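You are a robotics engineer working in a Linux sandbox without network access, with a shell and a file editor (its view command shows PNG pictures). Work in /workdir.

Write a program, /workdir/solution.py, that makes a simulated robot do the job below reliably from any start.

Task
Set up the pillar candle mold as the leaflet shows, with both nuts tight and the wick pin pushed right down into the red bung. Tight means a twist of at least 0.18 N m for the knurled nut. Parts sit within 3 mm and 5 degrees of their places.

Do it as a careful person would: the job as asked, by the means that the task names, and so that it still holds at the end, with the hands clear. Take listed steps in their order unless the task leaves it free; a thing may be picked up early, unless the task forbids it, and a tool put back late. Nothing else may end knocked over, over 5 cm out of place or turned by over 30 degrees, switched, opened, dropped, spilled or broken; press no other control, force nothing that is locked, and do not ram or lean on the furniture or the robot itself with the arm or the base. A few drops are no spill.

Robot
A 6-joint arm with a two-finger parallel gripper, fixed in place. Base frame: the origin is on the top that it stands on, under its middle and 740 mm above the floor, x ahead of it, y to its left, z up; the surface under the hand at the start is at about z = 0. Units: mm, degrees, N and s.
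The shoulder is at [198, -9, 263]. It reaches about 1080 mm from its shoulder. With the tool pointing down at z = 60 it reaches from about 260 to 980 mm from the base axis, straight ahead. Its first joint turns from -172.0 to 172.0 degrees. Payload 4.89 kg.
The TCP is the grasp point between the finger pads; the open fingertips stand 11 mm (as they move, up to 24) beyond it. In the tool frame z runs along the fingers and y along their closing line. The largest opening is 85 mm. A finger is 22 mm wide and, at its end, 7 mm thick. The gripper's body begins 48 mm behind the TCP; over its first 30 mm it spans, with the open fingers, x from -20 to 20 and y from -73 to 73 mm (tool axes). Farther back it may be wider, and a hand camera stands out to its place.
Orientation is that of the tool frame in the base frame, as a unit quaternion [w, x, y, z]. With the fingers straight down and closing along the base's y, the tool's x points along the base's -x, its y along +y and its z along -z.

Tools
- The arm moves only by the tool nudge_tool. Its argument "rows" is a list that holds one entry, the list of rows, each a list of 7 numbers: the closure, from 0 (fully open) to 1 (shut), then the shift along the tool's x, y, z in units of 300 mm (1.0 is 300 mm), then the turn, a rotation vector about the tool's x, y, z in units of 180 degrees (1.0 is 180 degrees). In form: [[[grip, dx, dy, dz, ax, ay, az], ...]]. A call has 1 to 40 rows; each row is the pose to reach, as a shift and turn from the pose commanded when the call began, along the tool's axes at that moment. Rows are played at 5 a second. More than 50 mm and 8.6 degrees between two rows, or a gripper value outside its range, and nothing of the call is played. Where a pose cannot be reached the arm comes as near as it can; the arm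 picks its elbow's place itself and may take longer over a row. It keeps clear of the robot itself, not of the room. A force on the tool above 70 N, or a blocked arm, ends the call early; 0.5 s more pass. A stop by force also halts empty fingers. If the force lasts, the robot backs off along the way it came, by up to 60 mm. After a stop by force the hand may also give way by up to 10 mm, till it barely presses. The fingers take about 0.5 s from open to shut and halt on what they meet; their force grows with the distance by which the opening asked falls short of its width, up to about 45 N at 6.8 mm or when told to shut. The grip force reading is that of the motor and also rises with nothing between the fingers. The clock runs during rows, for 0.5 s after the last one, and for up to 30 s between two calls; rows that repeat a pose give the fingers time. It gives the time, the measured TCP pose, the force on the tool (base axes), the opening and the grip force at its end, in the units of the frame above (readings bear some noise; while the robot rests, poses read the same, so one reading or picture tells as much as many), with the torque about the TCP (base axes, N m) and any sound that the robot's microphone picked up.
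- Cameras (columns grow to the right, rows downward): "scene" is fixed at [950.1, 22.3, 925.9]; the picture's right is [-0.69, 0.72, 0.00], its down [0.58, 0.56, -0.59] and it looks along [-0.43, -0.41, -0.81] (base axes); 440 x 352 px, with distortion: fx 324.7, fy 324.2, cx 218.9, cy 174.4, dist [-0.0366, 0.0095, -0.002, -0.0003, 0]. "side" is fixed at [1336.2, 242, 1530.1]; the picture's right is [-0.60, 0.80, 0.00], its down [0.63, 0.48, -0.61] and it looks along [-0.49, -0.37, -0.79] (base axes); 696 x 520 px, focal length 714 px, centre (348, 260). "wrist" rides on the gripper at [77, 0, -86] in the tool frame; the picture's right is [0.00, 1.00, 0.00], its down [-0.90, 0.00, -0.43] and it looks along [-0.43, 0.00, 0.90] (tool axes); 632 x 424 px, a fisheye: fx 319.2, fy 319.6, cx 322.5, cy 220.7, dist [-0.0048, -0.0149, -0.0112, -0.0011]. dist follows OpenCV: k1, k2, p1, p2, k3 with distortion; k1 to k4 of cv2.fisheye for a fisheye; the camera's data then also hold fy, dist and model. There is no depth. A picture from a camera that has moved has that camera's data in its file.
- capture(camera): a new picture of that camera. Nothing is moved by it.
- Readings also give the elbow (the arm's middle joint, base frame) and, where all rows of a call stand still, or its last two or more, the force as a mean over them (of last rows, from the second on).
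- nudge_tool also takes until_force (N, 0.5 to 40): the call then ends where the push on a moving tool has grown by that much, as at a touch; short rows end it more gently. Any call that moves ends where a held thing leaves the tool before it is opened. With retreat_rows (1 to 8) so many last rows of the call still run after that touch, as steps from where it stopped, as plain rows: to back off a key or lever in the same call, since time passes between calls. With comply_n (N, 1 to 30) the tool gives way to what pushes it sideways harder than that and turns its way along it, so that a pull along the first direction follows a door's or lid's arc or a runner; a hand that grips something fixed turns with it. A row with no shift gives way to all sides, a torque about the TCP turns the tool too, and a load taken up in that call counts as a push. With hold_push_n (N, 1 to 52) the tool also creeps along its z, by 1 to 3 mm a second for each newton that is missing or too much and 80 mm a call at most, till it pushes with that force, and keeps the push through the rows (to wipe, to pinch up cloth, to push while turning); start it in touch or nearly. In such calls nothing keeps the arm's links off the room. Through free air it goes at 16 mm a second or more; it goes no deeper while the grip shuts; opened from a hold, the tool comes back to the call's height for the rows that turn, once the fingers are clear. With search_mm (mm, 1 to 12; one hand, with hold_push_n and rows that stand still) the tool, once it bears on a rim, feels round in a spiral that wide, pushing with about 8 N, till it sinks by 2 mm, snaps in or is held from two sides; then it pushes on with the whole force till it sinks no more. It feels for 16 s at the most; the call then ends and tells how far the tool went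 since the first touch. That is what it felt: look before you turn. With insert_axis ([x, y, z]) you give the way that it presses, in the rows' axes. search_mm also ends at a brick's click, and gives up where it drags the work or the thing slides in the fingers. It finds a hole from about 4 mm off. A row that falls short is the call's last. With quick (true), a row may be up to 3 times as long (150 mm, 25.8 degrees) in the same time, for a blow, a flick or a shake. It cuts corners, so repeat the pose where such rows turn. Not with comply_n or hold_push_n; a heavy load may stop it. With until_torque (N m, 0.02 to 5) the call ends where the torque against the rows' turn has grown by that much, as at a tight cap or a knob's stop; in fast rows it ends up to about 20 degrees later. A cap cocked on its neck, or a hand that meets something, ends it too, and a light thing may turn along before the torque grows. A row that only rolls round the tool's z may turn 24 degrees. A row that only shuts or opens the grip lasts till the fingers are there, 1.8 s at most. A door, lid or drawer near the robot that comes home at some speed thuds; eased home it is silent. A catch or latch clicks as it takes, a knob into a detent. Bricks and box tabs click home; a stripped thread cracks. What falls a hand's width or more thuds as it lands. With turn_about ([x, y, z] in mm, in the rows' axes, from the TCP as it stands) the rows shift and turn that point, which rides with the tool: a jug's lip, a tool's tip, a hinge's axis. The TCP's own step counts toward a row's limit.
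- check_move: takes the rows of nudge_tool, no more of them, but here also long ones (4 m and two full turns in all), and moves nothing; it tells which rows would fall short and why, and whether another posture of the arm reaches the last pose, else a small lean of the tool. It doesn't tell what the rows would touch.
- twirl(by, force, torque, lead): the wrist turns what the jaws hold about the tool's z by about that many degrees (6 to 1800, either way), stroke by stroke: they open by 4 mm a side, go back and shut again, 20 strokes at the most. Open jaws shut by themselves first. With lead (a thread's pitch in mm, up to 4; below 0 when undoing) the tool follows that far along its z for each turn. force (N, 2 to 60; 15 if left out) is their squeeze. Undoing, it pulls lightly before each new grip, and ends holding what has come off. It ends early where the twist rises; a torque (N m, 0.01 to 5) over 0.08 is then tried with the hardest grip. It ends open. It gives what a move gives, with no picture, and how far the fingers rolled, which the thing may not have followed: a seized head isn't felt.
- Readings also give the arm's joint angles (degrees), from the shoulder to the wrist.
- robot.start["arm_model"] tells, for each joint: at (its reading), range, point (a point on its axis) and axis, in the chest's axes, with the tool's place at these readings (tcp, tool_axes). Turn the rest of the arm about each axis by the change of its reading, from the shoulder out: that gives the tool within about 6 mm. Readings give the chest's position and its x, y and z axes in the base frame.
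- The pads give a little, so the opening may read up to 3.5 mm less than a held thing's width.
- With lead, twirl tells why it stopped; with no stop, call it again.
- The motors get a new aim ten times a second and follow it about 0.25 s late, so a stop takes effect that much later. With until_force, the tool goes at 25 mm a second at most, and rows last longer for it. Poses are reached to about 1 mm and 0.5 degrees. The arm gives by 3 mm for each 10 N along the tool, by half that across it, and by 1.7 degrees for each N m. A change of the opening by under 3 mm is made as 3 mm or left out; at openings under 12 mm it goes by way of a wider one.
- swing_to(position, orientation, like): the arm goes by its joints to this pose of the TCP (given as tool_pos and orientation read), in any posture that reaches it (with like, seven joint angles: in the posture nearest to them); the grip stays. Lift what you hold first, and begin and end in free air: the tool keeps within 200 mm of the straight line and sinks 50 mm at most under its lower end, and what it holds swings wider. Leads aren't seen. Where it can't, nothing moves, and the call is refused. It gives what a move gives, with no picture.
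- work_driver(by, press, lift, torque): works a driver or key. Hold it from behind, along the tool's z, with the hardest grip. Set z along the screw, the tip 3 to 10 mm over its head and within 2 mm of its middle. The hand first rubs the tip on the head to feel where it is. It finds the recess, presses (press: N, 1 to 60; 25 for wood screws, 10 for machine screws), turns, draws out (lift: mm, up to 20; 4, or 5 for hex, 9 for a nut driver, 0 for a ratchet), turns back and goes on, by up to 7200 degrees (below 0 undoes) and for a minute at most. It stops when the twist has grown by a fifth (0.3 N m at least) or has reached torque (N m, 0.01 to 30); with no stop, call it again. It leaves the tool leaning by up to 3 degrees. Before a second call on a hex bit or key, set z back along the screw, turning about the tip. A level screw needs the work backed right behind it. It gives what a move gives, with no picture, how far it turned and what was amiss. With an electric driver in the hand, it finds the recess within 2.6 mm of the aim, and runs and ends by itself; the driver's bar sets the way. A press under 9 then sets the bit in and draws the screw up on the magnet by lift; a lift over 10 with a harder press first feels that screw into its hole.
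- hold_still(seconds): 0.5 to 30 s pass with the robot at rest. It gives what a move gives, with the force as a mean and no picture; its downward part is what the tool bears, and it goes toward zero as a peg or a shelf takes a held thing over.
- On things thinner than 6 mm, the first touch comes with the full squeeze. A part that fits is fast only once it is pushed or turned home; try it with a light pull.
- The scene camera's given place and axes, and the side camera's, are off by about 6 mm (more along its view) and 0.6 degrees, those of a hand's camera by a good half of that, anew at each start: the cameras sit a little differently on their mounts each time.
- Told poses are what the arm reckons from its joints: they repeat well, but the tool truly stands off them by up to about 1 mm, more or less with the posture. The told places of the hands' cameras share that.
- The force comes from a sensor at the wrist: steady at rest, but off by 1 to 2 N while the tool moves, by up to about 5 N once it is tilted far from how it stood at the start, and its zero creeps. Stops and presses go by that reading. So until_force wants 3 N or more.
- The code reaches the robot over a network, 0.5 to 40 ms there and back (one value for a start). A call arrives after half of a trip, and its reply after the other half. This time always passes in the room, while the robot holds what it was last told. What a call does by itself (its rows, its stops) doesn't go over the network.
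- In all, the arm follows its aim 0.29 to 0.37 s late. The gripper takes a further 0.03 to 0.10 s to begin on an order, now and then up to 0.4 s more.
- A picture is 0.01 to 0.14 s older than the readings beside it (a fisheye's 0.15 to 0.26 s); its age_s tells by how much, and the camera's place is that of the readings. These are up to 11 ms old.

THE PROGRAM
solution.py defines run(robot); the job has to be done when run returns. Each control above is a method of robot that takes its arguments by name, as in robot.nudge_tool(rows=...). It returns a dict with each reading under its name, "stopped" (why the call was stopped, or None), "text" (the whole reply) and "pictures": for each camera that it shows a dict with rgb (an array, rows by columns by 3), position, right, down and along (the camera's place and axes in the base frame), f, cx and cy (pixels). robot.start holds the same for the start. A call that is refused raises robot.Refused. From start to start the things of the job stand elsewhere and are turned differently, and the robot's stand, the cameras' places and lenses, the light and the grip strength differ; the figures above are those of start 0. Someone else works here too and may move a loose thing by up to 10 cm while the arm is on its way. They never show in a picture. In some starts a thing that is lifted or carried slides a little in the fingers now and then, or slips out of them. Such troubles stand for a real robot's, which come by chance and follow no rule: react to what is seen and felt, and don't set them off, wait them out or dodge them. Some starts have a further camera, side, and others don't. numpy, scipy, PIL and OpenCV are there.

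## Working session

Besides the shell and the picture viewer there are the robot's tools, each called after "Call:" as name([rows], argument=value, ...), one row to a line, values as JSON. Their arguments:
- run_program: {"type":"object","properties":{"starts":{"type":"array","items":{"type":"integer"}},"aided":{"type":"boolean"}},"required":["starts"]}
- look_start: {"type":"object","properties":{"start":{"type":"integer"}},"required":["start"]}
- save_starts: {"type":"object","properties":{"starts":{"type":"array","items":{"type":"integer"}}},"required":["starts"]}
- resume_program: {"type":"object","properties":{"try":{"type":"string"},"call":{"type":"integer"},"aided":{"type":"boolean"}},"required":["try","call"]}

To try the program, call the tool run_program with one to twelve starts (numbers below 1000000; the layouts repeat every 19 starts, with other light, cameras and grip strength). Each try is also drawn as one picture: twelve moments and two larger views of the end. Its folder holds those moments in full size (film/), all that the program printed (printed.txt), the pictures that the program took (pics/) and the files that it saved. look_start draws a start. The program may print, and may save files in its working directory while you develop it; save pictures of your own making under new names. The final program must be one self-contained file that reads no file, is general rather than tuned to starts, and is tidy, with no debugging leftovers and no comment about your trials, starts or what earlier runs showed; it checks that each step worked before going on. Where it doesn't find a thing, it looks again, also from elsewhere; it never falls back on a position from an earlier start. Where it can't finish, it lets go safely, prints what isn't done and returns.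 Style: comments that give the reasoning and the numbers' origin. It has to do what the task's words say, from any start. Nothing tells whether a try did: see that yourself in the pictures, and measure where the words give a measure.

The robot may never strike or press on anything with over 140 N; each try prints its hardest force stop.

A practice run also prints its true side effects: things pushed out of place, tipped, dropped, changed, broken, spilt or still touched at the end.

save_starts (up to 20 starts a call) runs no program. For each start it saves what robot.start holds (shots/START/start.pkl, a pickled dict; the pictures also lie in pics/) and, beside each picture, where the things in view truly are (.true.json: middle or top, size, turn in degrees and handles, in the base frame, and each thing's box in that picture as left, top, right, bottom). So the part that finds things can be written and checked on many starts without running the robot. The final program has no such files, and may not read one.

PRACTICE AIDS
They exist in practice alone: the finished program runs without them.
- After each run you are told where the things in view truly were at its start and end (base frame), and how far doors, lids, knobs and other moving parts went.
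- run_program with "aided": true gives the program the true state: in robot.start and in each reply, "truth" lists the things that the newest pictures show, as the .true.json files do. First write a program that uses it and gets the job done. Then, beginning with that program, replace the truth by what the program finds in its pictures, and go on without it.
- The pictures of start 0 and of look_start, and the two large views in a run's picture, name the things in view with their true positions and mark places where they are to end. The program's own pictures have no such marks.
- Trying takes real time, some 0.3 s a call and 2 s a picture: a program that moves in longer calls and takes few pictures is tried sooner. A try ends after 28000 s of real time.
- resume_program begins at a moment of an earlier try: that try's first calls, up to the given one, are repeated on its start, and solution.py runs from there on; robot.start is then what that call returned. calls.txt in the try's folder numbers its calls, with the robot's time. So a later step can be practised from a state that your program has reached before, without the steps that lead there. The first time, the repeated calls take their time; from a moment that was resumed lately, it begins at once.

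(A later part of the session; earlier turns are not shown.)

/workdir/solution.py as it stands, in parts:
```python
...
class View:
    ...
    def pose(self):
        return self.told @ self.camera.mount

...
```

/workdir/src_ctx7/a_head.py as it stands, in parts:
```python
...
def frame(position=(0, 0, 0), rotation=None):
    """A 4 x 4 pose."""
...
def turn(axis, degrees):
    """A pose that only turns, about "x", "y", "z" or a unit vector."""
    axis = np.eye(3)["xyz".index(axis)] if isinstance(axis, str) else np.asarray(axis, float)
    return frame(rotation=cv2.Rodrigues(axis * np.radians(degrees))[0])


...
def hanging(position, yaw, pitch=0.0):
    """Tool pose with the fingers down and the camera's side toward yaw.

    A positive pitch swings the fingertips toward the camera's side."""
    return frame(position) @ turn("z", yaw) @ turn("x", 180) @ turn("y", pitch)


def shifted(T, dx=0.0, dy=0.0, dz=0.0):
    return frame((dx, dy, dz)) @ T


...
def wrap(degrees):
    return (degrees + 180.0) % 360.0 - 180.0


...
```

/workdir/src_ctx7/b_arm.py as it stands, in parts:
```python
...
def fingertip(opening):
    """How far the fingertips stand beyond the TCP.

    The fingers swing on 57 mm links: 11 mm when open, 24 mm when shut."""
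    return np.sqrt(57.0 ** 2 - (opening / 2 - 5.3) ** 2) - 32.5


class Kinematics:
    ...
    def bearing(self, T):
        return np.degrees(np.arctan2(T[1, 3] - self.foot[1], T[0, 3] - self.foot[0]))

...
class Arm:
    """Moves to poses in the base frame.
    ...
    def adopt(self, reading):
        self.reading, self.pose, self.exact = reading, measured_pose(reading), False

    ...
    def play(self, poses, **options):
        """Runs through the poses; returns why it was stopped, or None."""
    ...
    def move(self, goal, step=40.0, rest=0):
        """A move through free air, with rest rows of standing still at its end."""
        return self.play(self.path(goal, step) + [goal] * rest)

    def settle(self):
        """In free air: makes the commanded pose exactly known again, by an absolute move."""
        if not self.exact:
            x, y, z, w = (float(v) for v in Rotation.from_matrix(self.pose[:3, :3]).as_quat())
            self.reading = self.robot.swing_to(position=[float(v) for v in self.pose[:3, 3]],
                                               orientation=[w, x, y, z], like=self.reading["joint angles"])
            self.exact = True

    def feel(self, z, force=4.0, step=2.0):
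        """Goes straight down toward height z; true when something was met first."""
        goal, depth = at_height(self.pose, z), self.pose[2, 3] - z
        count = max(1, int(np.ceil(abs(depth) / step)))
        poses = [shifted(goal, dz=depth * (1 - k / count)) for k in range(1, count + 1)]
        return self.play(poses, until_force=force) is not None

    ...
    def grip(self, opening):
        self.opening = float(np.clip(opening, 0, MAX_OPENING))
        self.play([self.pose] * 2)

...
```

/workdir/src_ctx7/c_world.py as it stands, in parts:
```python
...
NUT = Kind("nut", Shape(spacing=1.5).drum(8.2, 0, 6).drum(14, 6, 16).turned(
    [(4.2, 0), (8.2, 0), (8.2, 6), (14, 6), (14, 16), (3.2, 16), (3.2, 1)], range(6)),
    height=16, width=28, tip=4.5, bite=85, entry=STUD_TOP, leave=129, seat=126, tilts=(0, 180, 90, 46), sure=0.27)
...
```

```bash
cd /workdir && cat src/d_view.py
```

```text
# ---------------------------------------------------------------- pictures

def ramp(values, low, high):
    return np.clip((values - low) / (high - low), 0, 1)


def nudged(pose, change, about=None):
    """pose, shifted by change[:3] and turned by the rotation vector change[3:], in its own frame or that of about."""
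    step = frame(change[:3], cv2.Rodrigues(np.radians(np.asarray(change[3:], float)))[0])
    return pose @ step if about is None else about @ step @ inverse(about) @ pose


def grid(*spans):
    """All changes for nudged; each span is 0, or how far to go either way and the step."""
    return list(itertools.product(*(np.arange(-s[0], s[0] + 1e-6, s[1]) if s else (0,) for s in spans)))


class Camera:
    """What all pictures of one camera share."""

    def __init__(self):
        self.mount = np.eye(4)  # from its told pose to its true one
        self.table = None       # the table's colour as it sees it


class View:
    """One picture, with its lens model and what is derived from its colours."""

    def __init__(self, picture, camera, opening=None, tool=None):
        self.picture, self.camera = picture, camera
        axes = np.array([picture["right"], picture["down"], picture["along"]], float).T
        self.told = frame(picture["position"], Rotation.from_matrix(axes).as_matrix())
        self.rgb = cv2.GaussianBlur(picture["rgb"].astype(np.float32), (0, 0), 0.8)
        # Black that reaches a corner lies outside the fisheye's circle.
        black, _ = ndimage.label(self.rgb.max(axis=2) <= 8)
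        inside = (black == 0) | ~np.isin(black, black[[0, 0, -1, -1], [0, -1, 0, -1]])
        self.open = cv2.erode(inside.astype(np.uint8), np.ones((7, 7)), borderValue=0)
        if tool is not None:
            for piece, side in itertools.product(finger_outline(opening), (-1, 1)):
                self.paint(self.open, apply(tool, piece * [1, side, 1]), 0, 2)
            self.paint(self.open, apply(tool, np.r_[circle(38, -78, 24), circle(38, -90, 24)]), 0, 4)
        self.likeness = lru_cache(maxsize=None)(self.likeness)

    @property
    def pose(self):
        return self.told @ self.camera.mount

    @property
    def eye(self):
        return self.pose[:3, 3]

    def pixels(self, points):
        """Where points of the base frame appear: column and row."""
        x, y, z = np.ascontiguousarray(np.moveaxis(apply(inverse(self.pose), points), -1, 0), np.float32)
        lens, k = self.picture, self.picture.get("dist")
        k = [0.0] * 5 if k is None else [float(value) for value in k]
        if lens.get("model") == "fisheye":
            r = np.sqrt(x * x + y * y) + 1e-9
            angle = np.arctan2(r, z)
            # Past 72 degrees, outside the picture, the polynomial would fold back.
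            a2 = np.minimum(angle, 1.25) ** 2
            scale = angle * (1 + a2 * (k[0] + a2 * (k[1] + a2 * (k[2] + a2 * k[3])))) / r
            u, v = x * scale, y * scale
        else:
            x, y = (np.clip(c / np.maximum(z, 1e-3), -2, 2) for c in (x, y))
            r2 = x * x + y * y
            scale = 1 + r2 * (k[0] + r2 * (k[1] + r2 * k[4]))
            u = x * scale + 2 * k[2] * x * y + k[3] * (r2 + 2 * x * x)
            v = y * scale + 2 * k[3] * x * y + k[2] * (r2 + 2 * y * y)
        return np.stack([u * lens["f"] + lens["cx"], v * lens.get("fy", lens["f"]) + lens["cy"]], -1)

    def normals(self, points, tangents):
        """Pixels of edge points, and the edge's unit normal there."""
        pixels = self.pixels(points)
        along = self.pixels(points + 0.5 * tangents) - pixels
        return pixels, along[..., ::-1] * [1, -1] / (np.linalg.norm(along, axis=-1, keepdims=True) + 1e-9)

    @staticmethod
    def sample(image, pixels):
        """The image's values at the pixels; 0 outside it."""
        places = pixels.reshape(-1, 2).astype(np.float32)
        # remap takes maps of at most 32767 columns, so they are folded into rows.
        folded = np.resize(places, (len(places) // 1024 + 1, 1024, 2)) if len(places) else np.zeros((1, 1, 2), np.float32)
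        return cv2.remap(image, folded, None, cv2.INTER_LINEAR).ravel()[:len(places)].reshape(pixels.shape[:-1])

    def paint(self, image, points, value, margin=0):
        """Fills the convex outline of the points, widened by margin pixels."""
        outline = cv2.convexHull(np.round(self.pixels(points)).astype(np.int32))
        cv2.fillConvexPoly(image, outline, value)
        if margin:
            cv2.polylines(image, [outline], True, value, 2 * margin)
        return image

    @cached_property
    def tones(self):
        """Brightness, redness and blueness as logarithms, so that light and colour cast only add."""
        red, green, blue = np.moveaxis(np.log(cv2.GaussianBlur(self.rgb, (0, 0), 0.7) + 6), -1, 0)
        return np.array([(red + green + blue) / 3, red - green, blue - green])

    def likeness(self, shape):
        """For each pixel, how much its colour is the thing's, from 0 to 1.

        The ramps lie midway between the table's colour and the thing's."""
        light, red, blue = self.tones - self.camera.table[:, None, None]
        grey = (blue - red) / 0.36  # 0 on the brown table, 1 on white or steel, over 2 on blue
        pale = ramp(grey, 0.45, 0.7) * ramp(grey, 1.8, 1.4)
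        if shape is BUNG.shape:
            return ramp(red, 0.25, 0.45)
        if shape is BAR.shape:
            return ramp(grey, 1.5, 2.1)
        if shape is NUT.shape:  # brass, or nearly white where it mirrors a lamp
            return np.maximum(ramp(blue, -0.2, -0.32) * ramp(red, 0.35, 0.25), ramp(light, 0.55, 0.7) * ramp(grey, 0.9, 0.6))
        if shape is PIN.shape:
            return ramp(light, -0.3, -0.5) * ramp(grey, 0.3, 0.6) * ramp(grey, 1.8, 1.4)
        if shape is HOLDER:
            return ramp(blue, -0.04, -0.09)
        if shape is TUBE.shape:  # it takes the table's brown half way to grey; before pale things it can't be told
            hazy = ramp(grey, 0.12, 0.32) * ramp(grey, 1.8, 1.4)
            return hazy * ramp(light, -0.6, -0.45) * (1 - 0.6 * ramp(light, 0.1, 0.3))
        return pale * ramp(light, -0.3, -0.05)

    @cached_property
    def channels(self):
        """Grey and two colour differences; the latter count more, as shadows hardly change them."""
        red, green, blue = np.moveaxis(self.rgb, -1, 0)
        return np.array([(red + green + blue) / 3, 1.2 * (red - green), 1.2 * (blue - green)])

    @cached_property
    def grain(self):
        """Edge direction as cosine and sine of twice its normal's angle, faded where no edge stands out of the noise."""
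        gx, gy = (ndimage.gaussian_filter(self.channels, (0, 0.8, 0.8), order=order) for order in ((0, 0, 1), (0, 1, 0)))
        energy = (gx * gx + gy * gy).sum(axis=0)
        energy += 5 * np.median(energy[self.open > 0])
        return (gx * gx - gy * gy).sum(axis=0) / energy, 2 * (gx * gy).sum(axis=0) / energy

    def support(self, points, tangents):
        """For each edge point, from -1 to 1: whether the picture has an edge there that runs its way."""
        pixels, normals = self.normals(points, tangents)
        x, y = normals[..., 0], normals[..., 1]
        return self.sample(self.grain[0], pixels) * (x * x - y * y) + self.sample(self.grain[1], pixels) * 2 * x * y

    def trace(self, points, tangents, reach):
        """Finds the picture's edge near each edge point, up to reach pixels across it.

        Returns its place, its normal and a weight from 0 to 1."""
        pixels, normals = self.normals(points, tangents)
        offsets = np.arange(-reach - 1, reach + 1.01, 0.5)
        strip = (pixels[:, None, None] + offsets[:, None, None] * normals[:, None, None]
                 + np.array([-1.0, 0, 1])[:, None] * (normals[:, None, None, ::-1] * [1, -1]))
        profile = np.array([self.sample(channel, strip).mean(axis=2) for channel in self.channels])
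        slope = np.linalg.norm(profile[..., 2:] - profile[..., :-2], axis=0)
        left, middle, right = slope[:, :-2], slope[:, 1:-1], slope[:, 2:]
        # Of several edges, the nearer one is preferred unless it is much fainter.
        merit = (middle >= left) * (middle > right) * np.sqrt(middle) * np.exp(-(offsets[2:-2] / reach) ** 2)
        best = np.arange(len(points)), merit.argmax(axis=1)
        peak = offsets[2:-2][best[1]] + 0.25 * (right - left)[best] / np.maximum((2 * middle - left - right)[best], 1e-6)
        weight = (merit[best] > 0) * ramp(middle[best], 1.5, 8)
        return pixels + np.clip(peak, -reach, reach)[:, None] * normals, normals, weight


class Sighting:
    """A shape as some views should show it, with the means to fit its pose to them."""

    def __init__(self, shape, views, world=None, ignore=()):
        self.shape, self.views, self.world, self.ignore = shape, views, world, ignore

    def edges(self, view, pose):
        """The edge points that the view can show, in the shape's frame."""
        points, tangents = self.shape.edges(apply(inverse(pose), view.eye))
        placed = apply(pose, points)
        shown = view.sample(view.open, view.pixels(placed)) > 0
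        if self.world:
            shown &= self.world.shows(placed, view.eye, self.ignore)
        return points[shown], tangents[shown]

    def supports(self, poses, pose):
        """Mean edge support of poses that all look about like pose."""
        poses = np.asarray(poses)
        turns, total, count = poses[:, :3, :3].transpose(0, 2, 1), 0.0, 0
        for view in self.views:
            points, tangents = (part[::3 if len(poses) > 1 else 1] for part in self.edges(view, pose))
            total += view.support(points @ turns + poses[:, None, :3, 3], tangents @ turns).sum(axis=1)
            count += len(points)
        return total / max(count, 15)

    def support(self, pose):
        return self.supports([pose], pose)[0]

    def evidence(self, pose):
        """Unlike the mean support, this grows with each edge that is explained; 0.35 is what chance may give."""
        return (self.support(pose) - 0.35) * sum(len(self.edges(view, pose)[0]) for view in self.views)

    def shown(self, pose):
        """The share of its facing edges that the first view can show."""
        view = self.views[0]
        return len(self.edges(view, pose)[0]) / len(self.shape.edges(apply(inverse(pose), view.eye))[0])

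    def search(self, pose, changes, about=None):
        """The best supported of the poses that the changes make of pose."""
        poses = [nudged(pose, change, about) for change in changes]
        return poses[np.argmax(self.supports(poses, pose))]

    def refine(self, place, spread, reaches=(3, 2, 1.5), starts=None):
        """Least squares on the traced edges; returns the pose that fits.

        place(x) gives a pose, and spread how large each x is likely to be.
        starts may give for each view a pose at which to trace the first time."""
        x = np.zeros(len(spread))
        for reach in reaches:
            traced = []
            for view, pose in zip(self.views, starts or itertools.repeat(place(x))):
                points, tangents = self.edges(view, pose)
                if len(points):
                    traced.append((view, points, *view.trace(apply(pose, points), tangents @ pose[:3, :3].T, reach)))

            def misses(x):
                pose = place(x)
                return np.concatenate([x / spread] + [
                    weight * ((view.pixels(apply(pose, points)) - found) * normals).sum(axis=1)
                    for view, points, found, normals, weight in traced])

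            for scale in (20, 3, 1) if starts else (reach / 3,) * 3:
                now = misses(x)
                J = np.array([(misses(x + step) - now) / 0.01 for step in 0.01 * np.eye(len(x))]).T
                # Cauchy weights keep a wrongly traced edge from pulling.
                trust = 1 / (1 + (now / scale) ** 2)
                trust[:len(x)] = 1
                x = x - np.linalg.solve(J.T @ (trust[:, None] * J), J.T @ (trust * now))
            starts = None
        return place(x)

    def fit(self, pose, spans, about, reaches=(3, 2, 1.5)):
        """Searches over the spans, as for grid, then refines in the same directions."""
        pose, free = self.search(pose, grid(*spans), about), np.eye(6)[[bool(span) for span in spans]]
        return self.refine(lambda x: nudged(pose, x @ free, about), [span[0] for span in spans if span], reaches)

    @cached_property
    def telling(self):
        """For each view, the pixels whose colour tells something: not those of known things of the same colour."""
        masks = []
        for view in self.views:
            masks.append(view.open.copy())
            for thing in self.world.known if self.world else ():
                if thing not in self.ignore:
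                    for solid in thing.shape.blocks:
                        area = view.paint(np.zeros_like(view.open), apply(thing.pose, solid), 1, 2) & view.open
                        if area.any() and cv2.mean(view.likeness(self.shape), area)[0] > 0.2:
                            masks[-1][area > 0] = 0
        return masks

    def fill(self, spots, offsets):
        """Mean likeness at each spot plus each set of offsets, over the views that show it.

        A quarter of a blank view is added, so that what is hardly seen counts little."""
        total, count = 0.0, 0.25
        for view, telling in zip(self.views, self.telling):
            pixels = view.pixels(spots[:, None, None] + offsets)
            shown = view.sample(telling, pixels).astype(float)
            if self.world:
                shown *= self.world.shows(spots + offsets.mean(axis=(0, 1)), view.eye, self.ignore)[:, None, None]
            total = total + (view.sample(view.likeness(self.shape), pixels) * shown).mean(axis=2)
            count = count + shown.mean(axis=2)
        return total / count

    def propose(self, rest, spots, yaws, keep):
        """The few distinct poses, of rest put on the spots and turned by the yaws, where its colour shows best."""
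        core = apply(rest, self.shape.core)
        probe = spots[:, None] + core[np.argsort(np.hypot(core[:, 0], core[:, 1]))[:4]]
        hits = [view.sample(view.likeness(self.shape) * telling, view.pixels(probe)).mean(axis=1)
                for view, telling in zip(self.views, self.telling)]
        spots = spots[np.max(hits, axis=0) > 0.3]
        if self.world and len(spots):
            spots = spots[self.world.gap(spots + core.mean(axis=0), self.ignore) > 0]
        if not len(spots):
            return []
        inner, outer = (self.fill(spots, np.array([apply(turn("z", yaw), points) for yaw in yaws]))
                        for points in (core, self.shape.beside(rest)))
        fills = inner - outer
        best, poses = fills.max(axis=1), []
        while len(poses) < keep and best.max() > 0.12:
            k = best.argmax()
            poses.append(upright(*spots[k], yaws[fills[k].argmax()]) @ rest)
            best[np.linalg.norm(spots - spots[k], axis=1) < 28] = 0
        return poses

    def silhouettes(self, near, keep):
        """A few distinct poses, turned any way, in which the shape fills its colour near that point.

        Random poses are bred: the best eighth of them is copied with ever smaller changes."""
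        chance, count = np.random.default_rng(0), 2400
        turns, places = Rotation.random(count, chance), chance.normal(near, 12, (count, 3))
        core = self.shape.core - self.shape.bulk
        for spread in np.geomspace(6, 0.6, 8):
            places = places + chance.normal(0, spread, (count, 3))
            turns = Rotation.from_rotvec(chance.normal(0, 2.5 * spread, (count, 3)), degrees=True) * turns
            offsets = core @ turns.as_matrix().transpose(0, 2, 1) + (places - near)[:, None]
            order = np.argsort(-self.fill(near[None], offsets)[0])[:count // 8].repeat(8)
            turns, places = turns[order], places[order]
        poses = []
        for place, matrix in zip(places[::8], turns.as_matrix()[::8]):
            if len(poses) < keep and all(abs(matrix[:, 2] @ pose[:3, 2]) < 0.97 for pose in poses):
                poses.append(frame(place, matrix) @ frame(-self.shape.bulk))
        return poses

    def settle(self, pose, reach, spin):
        """Slides a resting pose by up to reach mm, and turns it by up to spin degrees, onto the picture's edges."""
        slide, twist = (reach, reach / 6), spin and (spin, spin / 4)
        return self.fit(pose, (slide, slide, 0, 0, 0, twist), frame(apply(pose, self.shape.bulk)))

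    def free(self, pose):
        """Fits a pose in all its freedoms, from a start that is off by up to some 4 mm and 12 degrees."""
        about = pose @ frame(self.shape.bulk)
        return self.refine(lambda x: nudged(pose, x, about), [4, 4, 4, 10, 10, 10], (8, 6, 4, 3, 2, 1.5))

    def quality(self, pose):
        """From 0 to 1: its edges have to be there, and its colour has to stand out from what is round it.

        A lamp's glare can spoil the colour; very clear edges make up for that."""
        fill, support = self.fill(np.zeros((1, 3)), apply(pose, self.shape.core)[None])[0, 0], max(self.support(pose), 0)
        return support * max(fill - 0.5 * self.surround(pose), support - 0.35, 0)

    def best(self, poses):
        """The highest quality among the poses, and the pose that has it."""
        return max(((self.quality(pose), pose) for pose in poses), key=lambda pair: pair[0], default=(0, None))

    def surround(self, pose):
        """Mean likeness in a band round the outline."""
        total = count = 0.0
        for view, telling in zip(self.views, self.telling):
            outline = apply(pose, self.shape.hull)
            band = view.paint(view.paint(np.zeros_like(view.open), outline, 1, 9), outline, 0, 3) * telling
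            total, count = total + view.likeness(self.shape)[band > 0].sum(), count + band.sum()
        return total / max(count, 1)


def spots_round(middle, reach, step):
    """A grid on the table within reach of middle."""
    line = np.arange(-reach, reach + 1, step)
    spots = np.stack(np.meshgrid(line, line, [0.0]), -1).reshape(-1, 3)
    return spots[np.linalg.norm(spots, axis=1) <= reach] + [middle[0], middle[1], 0]


def table_colour(views, middle):
    """The commonest colour round middle."""
    spots, tones = spots_round(middle, 350, 10), []
    for view in views:
        pixels = view.pixels(spots)
        pixels = pixels[view.sample(view.open, pixels) > 0]
        tones.append([view.sample(tone, pixels) for tone in view.tones])
    tones = np.concatenate(tones, axis=1)
    colour = np.median(tones, axis=1)
    for width in (0.2, 0.1):
        colour = np.median(tones[:, np.abs(tones[1:].T - colour[1:]).max(axis=1) < width], axis=1)
    return colour


def table_outline(views, middle):
    """The convex outline of the largest patch of the table's colour near middle."""
    line = np.arange(-900.0, 900, 8)
    spots = np.stack(np.meshgrid(line + middle[0], line + middle[1], [0.0]), -1)[:, :, 0]
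    bare = np.zeros(spots.shape[:2], bool)
    for view in views:
        light, red, blue = view.tones - view.camera.table[:, None, None]
        bare |= view.sample(view.open * (np.maximum(abs(red), abs(blue)) < 0.06) * (light > -0.7), view.pixels(spots)) > 0
    patches, _ = ndimage.label(ndimage.binary_opening(bare, np.ones((5, 5))))
    largest = np.bincount(patches[patches > 0]).argmax()
    return cv2.convexHull(spots[patches == largest][:, :2].astype(np.float32))[:, 0]


def inset(outline, points):
    """How far the points lie inside a convex outline that runs anticlockwise."""
    sides = np.roll(outline, -1, axis=0) - outline
    inward = sides[:, ::-1] * [-1, 1] / np.linalg.norm(sides, axis=1, keepdims=True)
    return (points[..., :2] @ inward.T - (outline * inward).sum(axis=1)).min(axis=-1)
```

```bash
cd /workdir && cat src/e_eyes.py
```

```text
# ---------------------------------------------------------------- finding things

class Eyes:
    """Fills the world from pictures and keeps it up to date."""

    def __init__(self, robot, arm, world):
        self.robot, self.arm, self.world = robot, arm, world
        self.wrist = Camera()
        self.lens = apply(inverse(arm.measured), robot.start["pictures"]["wrist"]["position"])  # in the tool frame
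        # The scene camera is too coarse for the parts, but it is aimed at the work.
        self.scene = View(robot.start["pictures"]["scene"], Camera())
        self.middle = self.scene.eye - self.scene.pose[:3, 2] * self.scene.eye[2] / self.scene.pose[2, 2]
        self.scene.camera.table = table_colour([self.scene], self.middle)
        self.outline = table_outline([self.scene], self.middle)

    def look(self):
        picture = self.robot.capture(camera="wrist")["pictures"]["wrist"]
        return View(picture, self.wrist, self.arm.width, self.arm.measured)

    def spots(self, middle, reach, step, margin=0):
        spots = spots_round(middle, reach, step)
        return spots[inset(self.outline, spots) > margin]

    # -------- what stays in place

    def learn_table(self, views):
        self.wrist.table = table_colour(views, self.middle)
        self.outline = table_outline([self.scene, *views], self.middle)
        for view in views:
            view.likeness.cache_clear()

    def find_leaflet(self, views):
        """The leaflet is the tallest thing on the table, so it is found first."""
        sighting, poses = Sighting(LEAFLET, [self.scene, *views]), []
        # It hides the table behind it, so it may stand outside the outline.
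        for pose in sighting.propose(np.eye(4), self.spots(self.middle, 700, 30, -120), np.arange(0, 360, 12), 3):
            spots, yaws = spots_round(pose[:3, 3], 60, 8), yaw_of(pose) + np.arange(-15, 16, 3)
            poses += [sighting.settle(finer, 36, 6) for finer in sighting.propose(np.eye(4), spots, yaws, 1)]
        quality, pose = sighting.best(poses)
        if quality > 0.2:
            self.world.leaflet.pose = pose

    def find_plate(self, view):
        sighting = Sighting(PLATE, [view], self.world, [self.world.plate])
        poses = sighting.propose(np.eye(4), self.spots(self.middle, 600, 8, 50), np.arange(0, 180, 8), 3)
        quality, pose = sighting.best([sighting.settle(pose, 9, 6) for pose in poses])
        if quality > 0.28:
            self.world.plate.pose = pose

    def calibrate(self, views):
        """Fits the plate and the camera's true place on the hand to views from all sides; true if they agree."""
        plate, starts = self.world.plate, []
        for view in views:
            single = Sighting(PLATE, [view])
            rough = single.search(plate.pose, grid((15, 1.5), (15, 1.5), 0, 0, 0, (3, 3)))
            starts.append(single.refine(lambda x: nudged(rough, x), [5, 5, 5, 0.5, 0.5, 1], (4, 2)))

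        def place(x):
            self.wrist.mount = nudged(np.eye(4), x[3:])
            return nudged(plate.pose, (x[0], x[1], 0, 0, 0, x[2]))

        sighting = Sighting(PLATE, views)
        # The mount is said to be off by some 3 mm, more along the view, and 0.4 degrees.
        plate.pose = sighting.refine(place, [10, 10, 3, 3, 3, 5, 0.4, 0.4, 0.4], (2, 2, 1.5), starts)
        return sighting.support(plate.pose) > 0.5

    def find_holder(self, views, pin):
        sighting = Sighting(HOLDER, views, self.world, [pin, self.world.holder])
        poses = [sighting.settle(upright(*pin.pose[:2, 3], 0, yaw), 6, 12) for yaw in range(0, 90, 22)]
        self.world.holder.pose = sighting.best(poses)[1]

    # -------- the parts

    def locate(self, part, views, spots, tilts=(0,)):
        """The quality and the pose of the best sighting of the part on the spots."""
        kind, poses = part.kind, []
        sighting = Sighting(kind.shape, views, self.world, [part])
        for tilt in tilts:
            yaws = np.arange(0, 180, 6) if kind is BAR else np.arange(0, 360, 10) if tilt % 180 else [0]
            for pose in sighting.propose(kind.rest(tilt), spots, yaws, 3):
                poses.append(sighting.settle(pose, 6, 6 if len(yaws) > 1 else 0))
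        return sighting.best(poses)

    def find(self, part, views):
        """Looks for the part, the right way up, all over the table; true if it was found."""
        quality, pose = self.locate(part, views, self.spots(self.world.plate.pose[:3, 3], 700, 5, 10))
        if quality > part.kind.sure:
            part.pose = pose
        return quality > part.kind.sure

    def hideouts(self):
        """The spots where a part may have fallen: the table, and the plate with all that stands on it."""
        middle = self.world.plate.pose[:3, 3]
        layers = [spots_round(middle, 90, 5) + z * UP for z in np.arange(PLATE_TOP, STUD_TOP + 10, 14)]
        return np.concatenate([self.spots(middle, 700, 5, -20), *layers])

    def examine(self, part, views, rough):
        """Fits the part, however it lies, to close views from several sides; true if it is there."""
        kind, near = part.kind, apply(rough, part.shape.bulk)
        sighting, middle = Sighting(kind.shape, views, self.world, [part]), frame(part.shape.bulk)

        def both_ways(pose):
            """An outline hardly tells which way round the part is."""
            return pose, nudged(pose, (0, 0, 0, 180, 0, 0), pose @ middle)

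        starts = [start for pose in sighting.silhouettes(near, 4) for start in both_ways(pose)]
        shifts = grid((12, 2), (12, 2), (20, 2.5), 0, 0, 0)
        starts += [sighting.search(pose, shifts, frame(near)) for pose in both_ways(rough)]
        pose = max((sighting.free(start) for start in starts), key=sighting.evidence)
        # Mostly it just rests on the table; that is believed unless the free fit is clearly better.
        resting = self.locate(part, views, spots_round(near, 40, 2), kind.tilts)[1]
        if resting is not None and sighting.evidence(resting) > 0.9 * sighting.evidence(pose):
            pose = resting
        there = sighting.quality(pose) > 0.6 * kind.sure
        if kind is PIN:
            support, pose = self.point_rod(part, views, both_ways(pose))
            there = there or support > 0.5
        if there:
            part.pose = kind.tidied(pose)
        return there

    def point_rod(self, pin, views, poses):
        """The pin's head hardly tells which way its rod points. Returns the rod's support and the better pose."""
        rod, middle, sway = Sighting(ROD, views, self.world, [pin]), frame(PIN.shape.bulk), (8, 0.5)
        head = apply(poses[0], PIN.shape.bulk)
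        x, y, z = head - self.world.on_plate(0, BAR.seat + BAR.height / 2)[:3, 3]
        if np.hypot(x, y) < 0.2 * z:  # it stands in the bar, so the rod runs through the hole
            pose = nudged(frame(head), (0, 0, 0, *np.degrees([-y / z, x / z, 0]))) @ inverse(middle)
        else:  # it cannot stand on its head
            ways = [rod.search(T, grid(0, 0, 0, sway, sway, 0), T @ middle) for T in poses if lean_of(T) < 150]
            pose = max(ways, key=rod.support)
        return rod.support(pose), pose

    def follow(self, part, view):
        """Measures the part where it was known to be or, if it was moved, near there; true if it was seen."""
        kind = part.kind
        sighting = Sighting(kind.shape, [view], self.world, [part])
        fallen = lean_of(part.pose) > 8
        # The pin's head alone tells too little of the way that its rod points.
        turnable = kind is BAR or (30 < lean_of(part.pose) < 150 and kind is not PIN)
        quality, pose = sighting.best([sighting.settle(part.pose, 6, 6 * turnable)])
        if not fallen:  # someone may move a thing by up to 100 mm
            moved = self.locate(part, [view], self.spots(part.pose[:3, 3], 130, 3))
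            if moved[0] > quality + 0.05:
                quality, pose = moved[0], kind.aligned(moved[1], part.pose)
        # Less proof is asked where it is expected, and least where it has just been examined.
        seen = quality > kind.sure * (1 if distance(pose, part.pose) > 8 else 0.3 if fallen else 0.6)
        if seen:
            part.pose = pose
        return seen

    def watch(self, view, besides):
        """Follows the other loose parts that no longer show where the view should have them."""
        for part in self.world.parts:
            if part is not besides and part.pose is not None and not part.fitted:
                sighting = Sighting(part.shape, [view], self.world, [part])
                if sighting.shown(part.pose) > 0.4 and sighting.quality(sighting.settle(part.pose, 3, 0)) < part.kind.sure:
                    self.follow(part, view)

    def in_hand(self, part, hold, width, carried):
        """The held part's pose in the tool frame, given what it was before; None if it is not seen there."""
        view, tool = self.look(), self.arm.measured
        sighting = Sighting(part.shape, [view])
        pads = upright(*apply(tool, (0, 0, fingertip(self.arm.width) - 5)), yaw_of(tool))
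        if part.kind is BUNG:  # the rubber is squashed to the opening
            tool = tool @ np.diag([1, min(1, (self.arm.width + 0.5) / width), 1, 1])

        def fit(start, along=0, down=0, swing=0):
            return sighting.fit(start, (along, 0 if swing else (1.5, 0.5), down, 0, swing, 0), pads, (2, 1.5))

        options = [(0, fit(tool @ hold, along=(1, 0.5) if carried else (6, 0.75)))]
        if carried:
            # Flat pads leave it free to sink between them and to swing about their closing line.
            # One picture tells depth poorly, so the more freedom a fit has, the better it has to be.
            sinks = np.arange(3, part.kind.height - part.kind.tip + 3, 6)
            options += [(0.06, fit(shifted(tool @ hold, dz=-sink), down=(3, 0.5))) for sink in sinks]
            if part.kind is not PIN:  # its head is too short to show a swing
                options += [(0.18, fit(options[0][1], (5, 1), (12, 1), (24, 4)))]
        support, pose = max(((sighting.support(pose) - doubt, pose) for doubt, pose in options), key=lambda pair: pair[0])
        hold = np.linalg.inv(tool) @ pose
        hold[1, 3] = 0  # the pads centre it better than the picture can tell
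        return hold if support > 0.2 else None
```

Call:
run_program(starts=[3002,3003,3004,3005,3006,3007,3008,3009,3010,3011])

```text
start 3002: the program ran to its end; ended at 795 s after 386 calls; force stops 0; side effects: none; picture: runs/054_start3002/film.png
truly, at the start (base frame, mm): silicone bung middle [733.0, -241.0, 9.0], turned 62.0 degrees; clear mold tube middle [637.0, -203.0, 45.0], turned 74.0 degrees; pouring collar middle [787.0, -344.0, 11.0], turned -18.0 degrees; clamp bar middle [332.0, -263.0, 5.0], turned -173.0 degrees; wick pin middle [401.0, -415.0, 73.0], turned 180.0 degrees; knurled nut middle [483.0, -285.0, 8.0], turned 155.0 degrees; knurled nut middle [339.0, -407.0, 8.0], turned -27.0 degrees
truly, at the end (base frame, mm): silicone bung middle [599.0, -334.0, 17.0], turned -3.0 degrees; clear mold tube middle [599.0, -334.0, 57.0], turned 63.0 degrees; pouring collar middle [600.0, -334.0, 105.0], turned -18.0 degrees; clamp bar middle [600.0, -335.0, 121.0], turned 180.0 degrees; wick pin middle [599.0, -334.0, 80.0], turned -163.0 degrees; knurled nut middle [656.0, -334.0, 134.0], turned 128.0 degrees; knurled nut middle [544.0, -334.0, 134.0], turned -121.0 degrees; leaflet middle [666.0, -575.0, 133.0], turned 178.0 degrees

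start 3003: the program ran to its end; ended at 890 s after 462 calls; force stops 0; side effects: none; picture: runs/054_start3003/film.png
truly, at the start (base frame, mm): silicone bung middle [699.0, -200.0, 9.0], turned -80.0 degrees; clear mold tube middle [640.0, -454.0, 45.0], turned 30.0 degrees; pouring collar middle [842.0, -253.0, 11.0], turned -167.0 degrees; clamp bar middle [470.0, -231.0, 5.0], turned 169.0 degrees; wick pin middle [401.0, -415.0, 73.0], turned 180.0 degrees; knurled nut middle [341.0, -375.0, 8.0], turned 70.0 degrees; knurled nut middle [333.0, -251.0, 8.0], turned 162.0 degrees
truly, at the end (base frame, mm): silicone bung middle [600.0, -334.0, 17.0], turned -105.0 degrees; clear mold tube middle [600.0, -334.0, 57.0], turned 40.0 degrees; pouring collar middle [600.0, -334.0, 105.0], turned -177.0 degrees; clamp bar middle [600.0, -334.0, 121.0], turned 179.0 degrees; wick pin middle [600.0, -334.0, 80.0], turned -160.0 degrees; knurled nut middle [544.0, -334.0, 134.0], turned -31.0 degrees; knurled nut middle [656.0, -334.0, 134.0], turned 163.0 degrees; leaflet middle [619.0, -622.0, 133.0], turned -180.0 degrees

start 3004: the program ran to its end; ended at 1140 s after 643 calls; force stops 0; side effects: none; picture: runs/054_start3004/film.png
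truly, at the start (base frame, mm): silicone bung middle [548.0, -70.0, 9.0], turned -20.0 degrees; clear mold tube middle [667.0, -114.0, 45.0], turned 156.0 degrees; pouring collar middle [797.0, -244.0, 11.0], turned 112.0 degrees; clamp bar middle [363.0, -104.0, 5.0], turned 61.0 degrees; wick pin middle [301.0, -315.0, 73.0], turned 180.0 degrees; knurled nut middle [334.0, -216.0, 8.0], turned -23.0 degrees; knurled nut middle [273.0, -364.0, 8.0], turned 56.0 degrees; leaflet middle [550.0, -470.0, 133.0], turned 173.0 degrees
truly, at the end (base frame, mm): silicone bung middle [500.0, -235.0, 17.0], turned -55.0 degrees; clear mold tube middle [500.0, -235.0, 57.0], turned 138.0 degrees; pouring collar middle [500.0, -235.0, 105.0], turned 102.0 degrees; clamp bar middle [500.0, -235.0, 121.0], turned 0.0 degrees; wick pin middle [500.0, -235.0, 80.0], turned -161.0 degrees; knurled nut middle [556.0, -234.0, 134.0], turned 1.0 degrees; knurled nut middle [444.0, -234.0, 134.0], turned 30.0 degrees; leaflet middle [550.0, -470.0, 133.0], turned 173.0 degrees

start 3005: the program ran to its end; ended at 838 s after 391 calls; force stops 0; side effects: none; picture: runs/054_start3005/film.png
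truly, at the start (base frame, mm): silicone bung middle [743.0, -201.0, 9.0], turned 111.0 degrees; clear mold tube middle [500.0, -300.0, 45.0], turned 6.0 degrees; pouring collar middle [730.0, -304.0, 11.0], turned -133.0 degrees; clamp bar middle [569.0, -90.0, 5.0], turned -21.0 degrees; wick pin middle [401.0, -315.0, 73.0], turned 180.0 degrees; knurled nut middle [387.0, -240.0, 8.0], turned 112.0 degrees; knurled nut middle [335.0, -283.0, 8.0], turned 140.0 degrees; leaflet middle [580.0, -524.0, 133.0], turned 179.0 degrees
truly, at the end (base frame, mm): silicone bung middle [600.0, -234.0, 17.0], turned 73.0 degrees; clear mold tube middle [600.0, -235.0, 57.0], turned 55.0 degrees; pouring collar middle [600.0, -234.0, 105.0], turned -155.0 degrees; clamp bar middle [600.0, -234.0, 121.0], turned -1.0 degrees; wick pin middle [600.0, -234.0, 80.0], turned -169.0 degrees; knurled nut middle [656.0, -234.0, 134.0], turned -134.0 degrees; knurled nut middle [544.0, -234.0, 134.0], turned -151.0 degrees; leaflet middle [580.0, -524.0, 133.0], turned 179.0 degrees

start 3006: the program ran to its end; ended at 769 s after 371 calls; force stops 0; side effects: none; picture: runs/054_start3006/film.png
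truly, at the start (base frame, mm): silicone bung middle [295.0, -351.0, 9.0], turned -97.0 degrees; clear mold tube middle [160.0, -659.0, 45.0], turned 43.0 degrees; pouring collar middle [191.0, -420.0, 11.0], turned -62.0 degrees; clamp bar middle [414.0, -781.0, 5.0], turned 89.0 degrees; wick pin middle [365.0, -749.0, 73.0], turned -90.0 degrees; knurled nut middle [286.0, -708.0, 8.0], turned -56.0 degrees; knurled nut middle [278.0, -919.0, 8.0], turned -128.0 degrees
truly, at the end (base frame, mm): silicone bung middle [285.0, -550.0, 17.0], turned -83.0 degrees; clear mold tube middle [285.0, -550.0, 57.0], turned 47.0 degrees; pouring collar middle [285.0, -550.0, 105.0], turned -66.0 degrees; clamp bar middle [285.0, -550.0, 121.0], turned 90.0 degrees; wick pin middle [285.0, -549.0, 80.0], turned -101.0 degrees; knurled nut middle [284.0, -494.0, 134.0], turned -79.0 degrees; knurled nut middle [284.0, -606.0, 134.0], turned 170.0 degrees; leaflet middle [566.0, -613.0, 133.0], turned -93.0 degrees

start 3007: the program ran to its end; ended at 1183 s after 762 calls; force stops 0; side effects: none; picture: runs/054_start3007/film.png
truly, at the start (base frame, mm): silicone bung middle [508.0, -227.0, 9.0], turned 178.0 degrees; clear mold tube middle [588.0, -313.0, 45.0], turned 100.0 degrees; pouring collar middle [722.0, -308.0, 11.0], turned -160.0 degrees; clamp bar middle [167.0, -261.0, 5.0], turned 53.0 degrees; wick pin middle [201.0, -415.0, 73.0], turned 180.0 degrees; knurled nut middle [291.0, -243.0, 8.0], turned 33.0 degrees; knurled nut middle [270.0, -369.0, 8.0], turned -172.0 degrees; leaflet middle [399.0, -555.0, 133.0], turned -180.0 degrees
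truly, at the end (base frame, mm): silicone bung middle [400.0, -334.0, 17.0], turned 162.0 degrees; clear mold tube middle [400.0, -334.0, 57.0], turned 97.0 degrees; pouring collar middle [400.0, -334.0, 105.0], turned 174.0 degrees; clamp bar middle [400.0, -335.0, 121.0], turned 180.0 degrees; wick pin middle [400.0, -334.0, 80.0], turned -155.0 degrees; knurled nut middle [344.0, -334.0, 134.0], turned -40.0 degrees; knurled nut middle [456.0, -334.0, 134.0], turned -143.0 degrees; leaflet middle [399.0, -555.0, 133.0], turned -180.0 degrees

start 3008: the program ran to its end; ended at 758 s after 383 calls; force stops 0; side effects: none; picture: runs/054_start3008/film.png
truly, at the start (base frame, mm): silicone bung middle [427.0, -218.0, 9.0], turned -89.0 degrees; clear mold tube middle [627.0, -164.0, 45.0], turned 141.0 degrees; pouring collar middle [525.0, -298.0, 11.0], turned -179.0 degrees; clamp bar middle [657.0, -436.0, 5.0], turned 163.0 degrees; wick pin middle [788.0, -343.0, 73.0], turned -45.0 degrees; knurled nut middle [665.0, -335.0, 8.0], turned -165.0 degrees; knurled nut middle [826.0, -542.0, 8.0], turned -7.0 degrees; leaflet middle [750.0, -56.0, 133.0], turned -50.0 degrees
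truly, at the end (base frame, mm): silicone bung middle [590.0, -259.0, 17.0], turned -149.0 degrees; clear mold tube middle [590.0, -258.0, 57.0], turned 130.0 degrees; pouring collar middle [590.0, -258.0, 105.0], turned 120.0 degrees; clamp bar middle [590.0, -259.0, 121.0], turned 135.0 degrees; wick pin middle [590.0, -259.0, 80.0], turned -44.0 degrees; knurled nut middle [629.0, -298.0, 134.0], turned -31.0 degrees; knurled nut middle [550.0, -219.0, 134.0], turned 10.0 degrees; leaflet middle [750.0, -56.0, 133.0], turned -50.0 degrees

start 3009: the program ran to its end; ended at 850 s after 433 calls; force stops 0; side effects: none; picture: runs/054_start3009/film.png
truly, at the start (base frame, mm): silicone bung middle [684.0, -245.0, 9.0], turned 20.0 degrees; clear mold tube middle [863.0, -401.0, 45.0], turned -29.0 degrees; pouring collar middle [813.0, -237.0, 11.0], turned -134.0 degrees; clamp bar middle [582.0, -164.0, 5.0], turned 174.0 degrees; wick pin middle [401.0, -415.0, 73.0], turned 180.0 degrees; knurled nut middle [451.0, -345.0, 8.0], turned -95.0 degrees; knurled nut middle [318.0, -395.0, 8.0], turned -162.0 degrees; leaflet middle [536.0, -581.0, 133.0], turned 169.0 degrees
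truly, at the end (base frame, mm): silicone bung middle [600.0, -334.0, 17.0], turned 44.0 degrees; clear mold tube middle [599.0, -334.0, 57.0], turned -26.0 degrees; pouring collar middle [599.0, -334.0, 105.0], turned -171.0 degrees; clamp bar middle [600.0, -334.0, 121.0], turned 180.0 degrees; wick pin middle [600.0, -334.0, 80.0], turned -163.0 degrees; knurled nut middle [544.0, -334.0, 134.0], turned 155.0 degrees; knurled nut middle [656.0, -334.0, 134.0], turned -137.0 degrees; leaflet middle [536.0, -581.0, 133.0], turned 169.0 degrees

start 3010: the program ran to its end; ended at 963 s after 522 calls; force stops 0; side effects: none; picture: runs/054_start3010/film.png
truly, at the start (base frame, mm): silicone bung middle [738.0, -127.0, 9.0], turned 61.0 degrees; clear mold tube middle [513.0, -216.0, 45.0], turned -158.0 degrees; pouring collar middle [849.0, -133.0, 11.0], turned -50.0 degrees; clamp bar middle [307.0, -220.0, 5.0], turned -158.0 degrees; wick pin middle [351.0, -365.0, 73.0], turned 180.0 degrees; knurled nut middle [413.0, -233.0, 8.0], turned 105.0 degrees; knurled nut middle [244.0, -297.0, 8.0], turned 156.0 degrees
truly, at the end (base frame, mm): silicone bung middle [550.0, -285.0, 17.0], turned 27.0 degrees; clear mold tube middle [550.0, -284.0, 57.0], turned -128.0 degrees; pouring collar middle [549.0, -284.0, 105.0], turned -75.0 degrees; clamp bar middle [550.0, -284.0, 121.0], turned -179.0 degrees; wick pin middle [550.0, -284.0, 80.0], turned -161.0 degrees; knurled nut middle [606.0, -284.0, 134.0], turned 121.0 degrees; knurled nut middle [494.0, -284.0, 134.0], turned 124.0 degrees; leaflet middle [669.0, -479.0, 133.0], turned 171.0 degrees

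start 3011: the program ran to its end; ended at 850 s after 411 calls; force stops 0; side effects: none; picture: runs/054_start3011/film.png
truly, at the start (base frame, mm): silicone bung middle [733.0, -187.0, 9.0], turned 103.0 degrees; clear mold tube middle [563.0, -408.0, 45.0], turned 167.0 degrees; pouring collar middle [768.0, -300.0, 11.0], turned 173.0 degrees; clamp bar middle [557.0, -217.0, 5.0], turned 154.0 degrees; wick pin middle [401.0, -415.0, 73.0], turned 180.0 degrees; knurled nut middle [433.0, -219.0, 8.0], turned 145.0 degrees; knurled nut middle [412.0, -318.0, 8.0], turned -175.0 degrees; leaflet middle [525.0, -611.0, 133.0], turned 177.0 degrees
truly, at the end (base frame, mm): silicone bung middle [600.0, -333.0, 17.0], turned 157.0 degrees; clear mold tube middle [600.0, -333.0, 57.0], turned 177.0 degrees; pouring collar middle [600.0, -334.0, 105.0], turned 162.0 degrees; clamp bar middle [600.0, -334.0, 121.0], turned 179.0 degrees; wick pin middle [600.0, -333.0, 80.0], turned -157.0 degrees; knurled nut middle [544.0, -334.0, 134.0], turned 81.0 degrees; knurled nut middle [656.0, -334.0, 134.0], turned -160.0 degrees; leaflet middle [525.0, -611.0, 133.0], turned 177.0 degrees
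```

```bash
cd /workdir && for d in runs/054*; do echo $d $(wc -c < $d/printed.txt); done; ls runs/054_start3004; tail -50 runs/054_start3004/calls.txt | cut -c1-220 | head -30; grep -ih "left the tool\|thud\|crack" runs/054*/calls.txt | cut -c1-200 | head -30
```

```text
runs/054_start3002 0
runs/054_start3003 0
runs/054_start3004 0
runs/054_start3005 0
runs/054_start3006 0
runs/054_start3007 0
runs/054_start3008 0
runs/054_start3009 0
runs/054_start3010 0
runs/054_start3011 0
calls.txt
film
film.png
pics
printed.txt
solution.py
594 1077.0 s nudge_tool
595 1078.0 s nudge_tool
596 1079.1 s nudge_tool
597 1080.1 s nudge_tool
598 1081.2 s nudge_tool
599 1082.5 s nudge_tool
600 1083.5 s nudge_tool
601 1088.2 s nudge_tool
602 1089.8 s nudge_tool
603 1091.1 s nudge_tool
604 1092.2 s nudge_tool
605 1093.2 s nudge_tool
606 1094.3 s nudge_tool
607 1095.3 s nudge_tool
608 1096.4 s nudge_tool
609 1097.5 s nudge_tool
610 1098.5 s nudge_tool
611 1099.6 s nudge_tool
612 1101.5 s nudge_tool
613 1102.6 s nudge_tool
614 1103.7 s nudge_tool
615 1104.7 s nudge_tool
616 1105.8 s nudge_tool
617 1106.8 s nudge_tool
618 1107.9 s nudge_tool
619 1108.9 s nudge_tool
620 1111.1 s nudge_tool
621 1112.2 s nudge_tool
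622 1116.8 s nudge_tool
623 1118.5 s nudge_tool
```

View /workdir/runs/054_start3007/film.png

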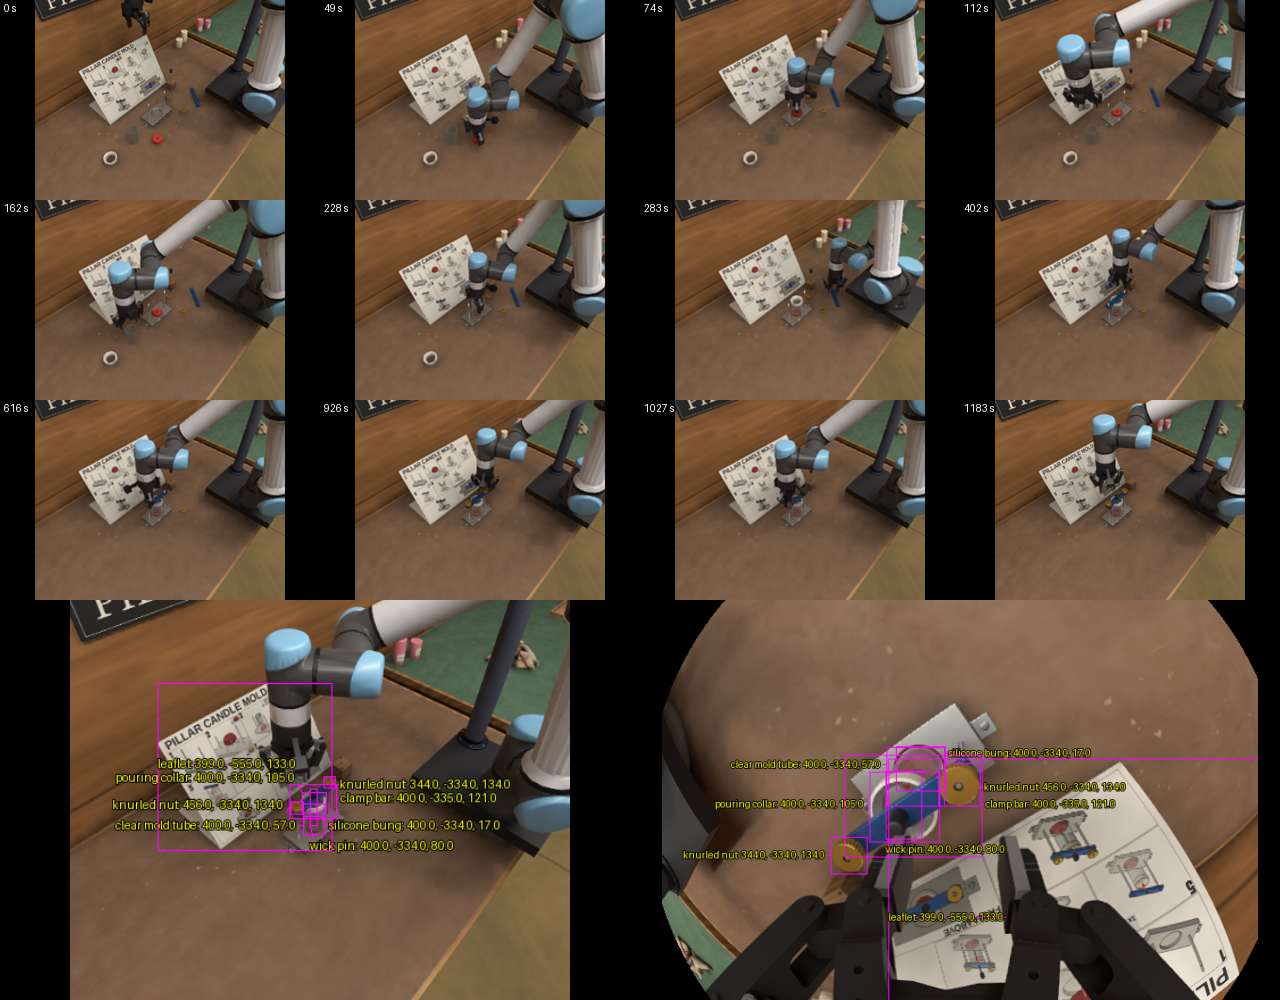

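```bash
cd /workdir && cat dev/res.py; cat tmp/r1.py; for d in runs/054*; do echo $d $(tail -1 $d/calls.txt) $(grep -c twirl $d/calls.txt); done; ls shots | tr '\n' ' '; df -h /workdir | tail -1
```

```text
# ======== development only: resuming from a saved view
def resumed(robot,run,i,start):
    v=pickle.load(open(f'/workdir/runs/{run}/v{i:03d}.pkl','rb')); s=pickle.load(open(f'/workdir/shots/{start}/start.pkl','rb'))
    class R:
        def __getattr__(self,n): return s if n=='start' else getattr(robot,n)
    job=Job(R()); h=job.hand; a=h.arm; a.adopt(robot.hold_still(seconds=0.5)); a.opening=min(a.width,85)
    for t,p,f in zip(h.world.things,v['poses'],v['fitted']): t.pose,t.fitted=p,f
    h.eyes.wrist.mount,h.eyes.wrist.table,h.eyes.outline=v['mount'],v['table'],v['outline']
    if v['held'] is not None:
        h.held=h.world.parts[v['held']]; h.hold=v['hold']; k=h.held.kind; h.grasp=next(fitting_grasps(k)); a.opening=max(0,k.width-k.bite)
    return job

import pickle
def run(robot):
    job=resumed(robot,'050_start2000',45,2000); h=job.hand; a=h.arm; P=h.world.parts
    def test(tag,nut=P[4]):
        job.straddle(nut)
        def yaw():
            ts=[t for t in robot.capture(camera='wrist')['truth'] if t['name']=='knurled nut']
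            return min(ts,key=lambda t:np.linalg.norm(np.array(t['centre'][:2])-nut.pose[:2,3]))['yaw']
        y0=yaw(); a.grip(0); out=[]
        for k in range(20):
            a.play([a.pose@turn('z',3)]); r=a.reading; y=-wrap(yaw()-y0)
            out.append(f"{y:.0f}:{r['wrist_torque'][2]:.2f}")
            if y>=5: break
        print(tag,y0,*out[-5:]); a.grip(38); h.rise(40)
    for _ in range(3): robot.hold_still(seconds=30)
    test('waited')
    bar=P[3]
    h.press(bar,bar.pose,0,16); test('bar16')
    h.press(bar,bar.pose,0,50); test('bar50')
    pin=P[6]; seat=h.world.on_plate(0,PIN.seat)
    job.bring(pin,seat); job.insert_pin(); h.release(); h.rise(60); test('inserted')
    job.push_pin(pin,seat); pin.pose=seat; test('pushed')
    test('again')
runs/054_start3002 386 795.4 s nudge_tool 6
runs/054_start3003 462 890.1 s nudge_tool 6
runs/054_start3004 643 1140.3 s nudge_tool 6
runs/054_start3005 391 837.5 s nudge_tool 6
runs/054_start3006 371 768.7 s nudge_tool 6
runs/054_start3007 762 1183.2 s nudge_tool 6
runs/054_start3008 383 758.0 s nudge_tool 6
runs/054_start3009 433 850.2 s nudge_tool 6
runs/054_start3010 522 963.2 s nudge_tool 6
runs/054_start3011 411 850.3 s nudge_tool 6
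0 1 10 1002 11 12 13 14 15 16 17 18 2 2000 2006 3 4 400 404 405 5 6 7 8 9 /dev/vda        252G  8.1G   74G  10% /
```

```bash
cd /workdir && cat > dev/meter.py <<'E'

import pickle
def run(robot):
    s=pickle.load(open('/workdir/shots/0/start.pkl','rb'))
    class R:
        def __getattr__(self,n): return s if n=='start' else getattr(robot,n)
    a=Arm(R()); a.adopt(robot.hold_still(seconds=0.5)); a.opening=NUT.width+10
    def nuts(): return [t for t in robot.capture(camera='wrist')['truth'] if t['name']=='knurled nut']
    for c in [np.array(t['centre']) for t in nuts()]:
        tool=hanging(c+[0,0,NUT.tip-8+fingertip(NUT.width)],a.kinematics.bearing(frame(c))+180)
        a.move(shifted(tool,dz=70),rest=2); a.settle(); a.feel(tool[2,3],5,5)
        def yaw(): return min(nuts(),key=lambda t:np.linalg.norm(t['centre']-c))['yaw']
        y0=yaw(); z=a.reading['wrist_torque'][2]; a.grip(0); out=[]; peak=0
        for k in range(10):
            a.play([a.pose@turn('z',3),a.pose@turn('z',6)]); t=a.reading['wrist_torque'][2]-z; y=-wrap(yaw()-y0); peak=max(peak,t)
            out.append(f'{t:.2f}:{y:.0f}')
            if y>=5: break
        print(f'turns at {t:.2f}' if y>=5 else f'not turned by {peak:.2f}','|',*out)
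        a.grip(NUT.width+10); a.move(shifted(a.pose,dz=70))
E
cat src/a_head.py src/b_arm.py src/c_world.py dev/meter.py > solution.py; python3 -m pyflakes solution.py | head -5
```

```text
python3.13: No module named pyflakes
```

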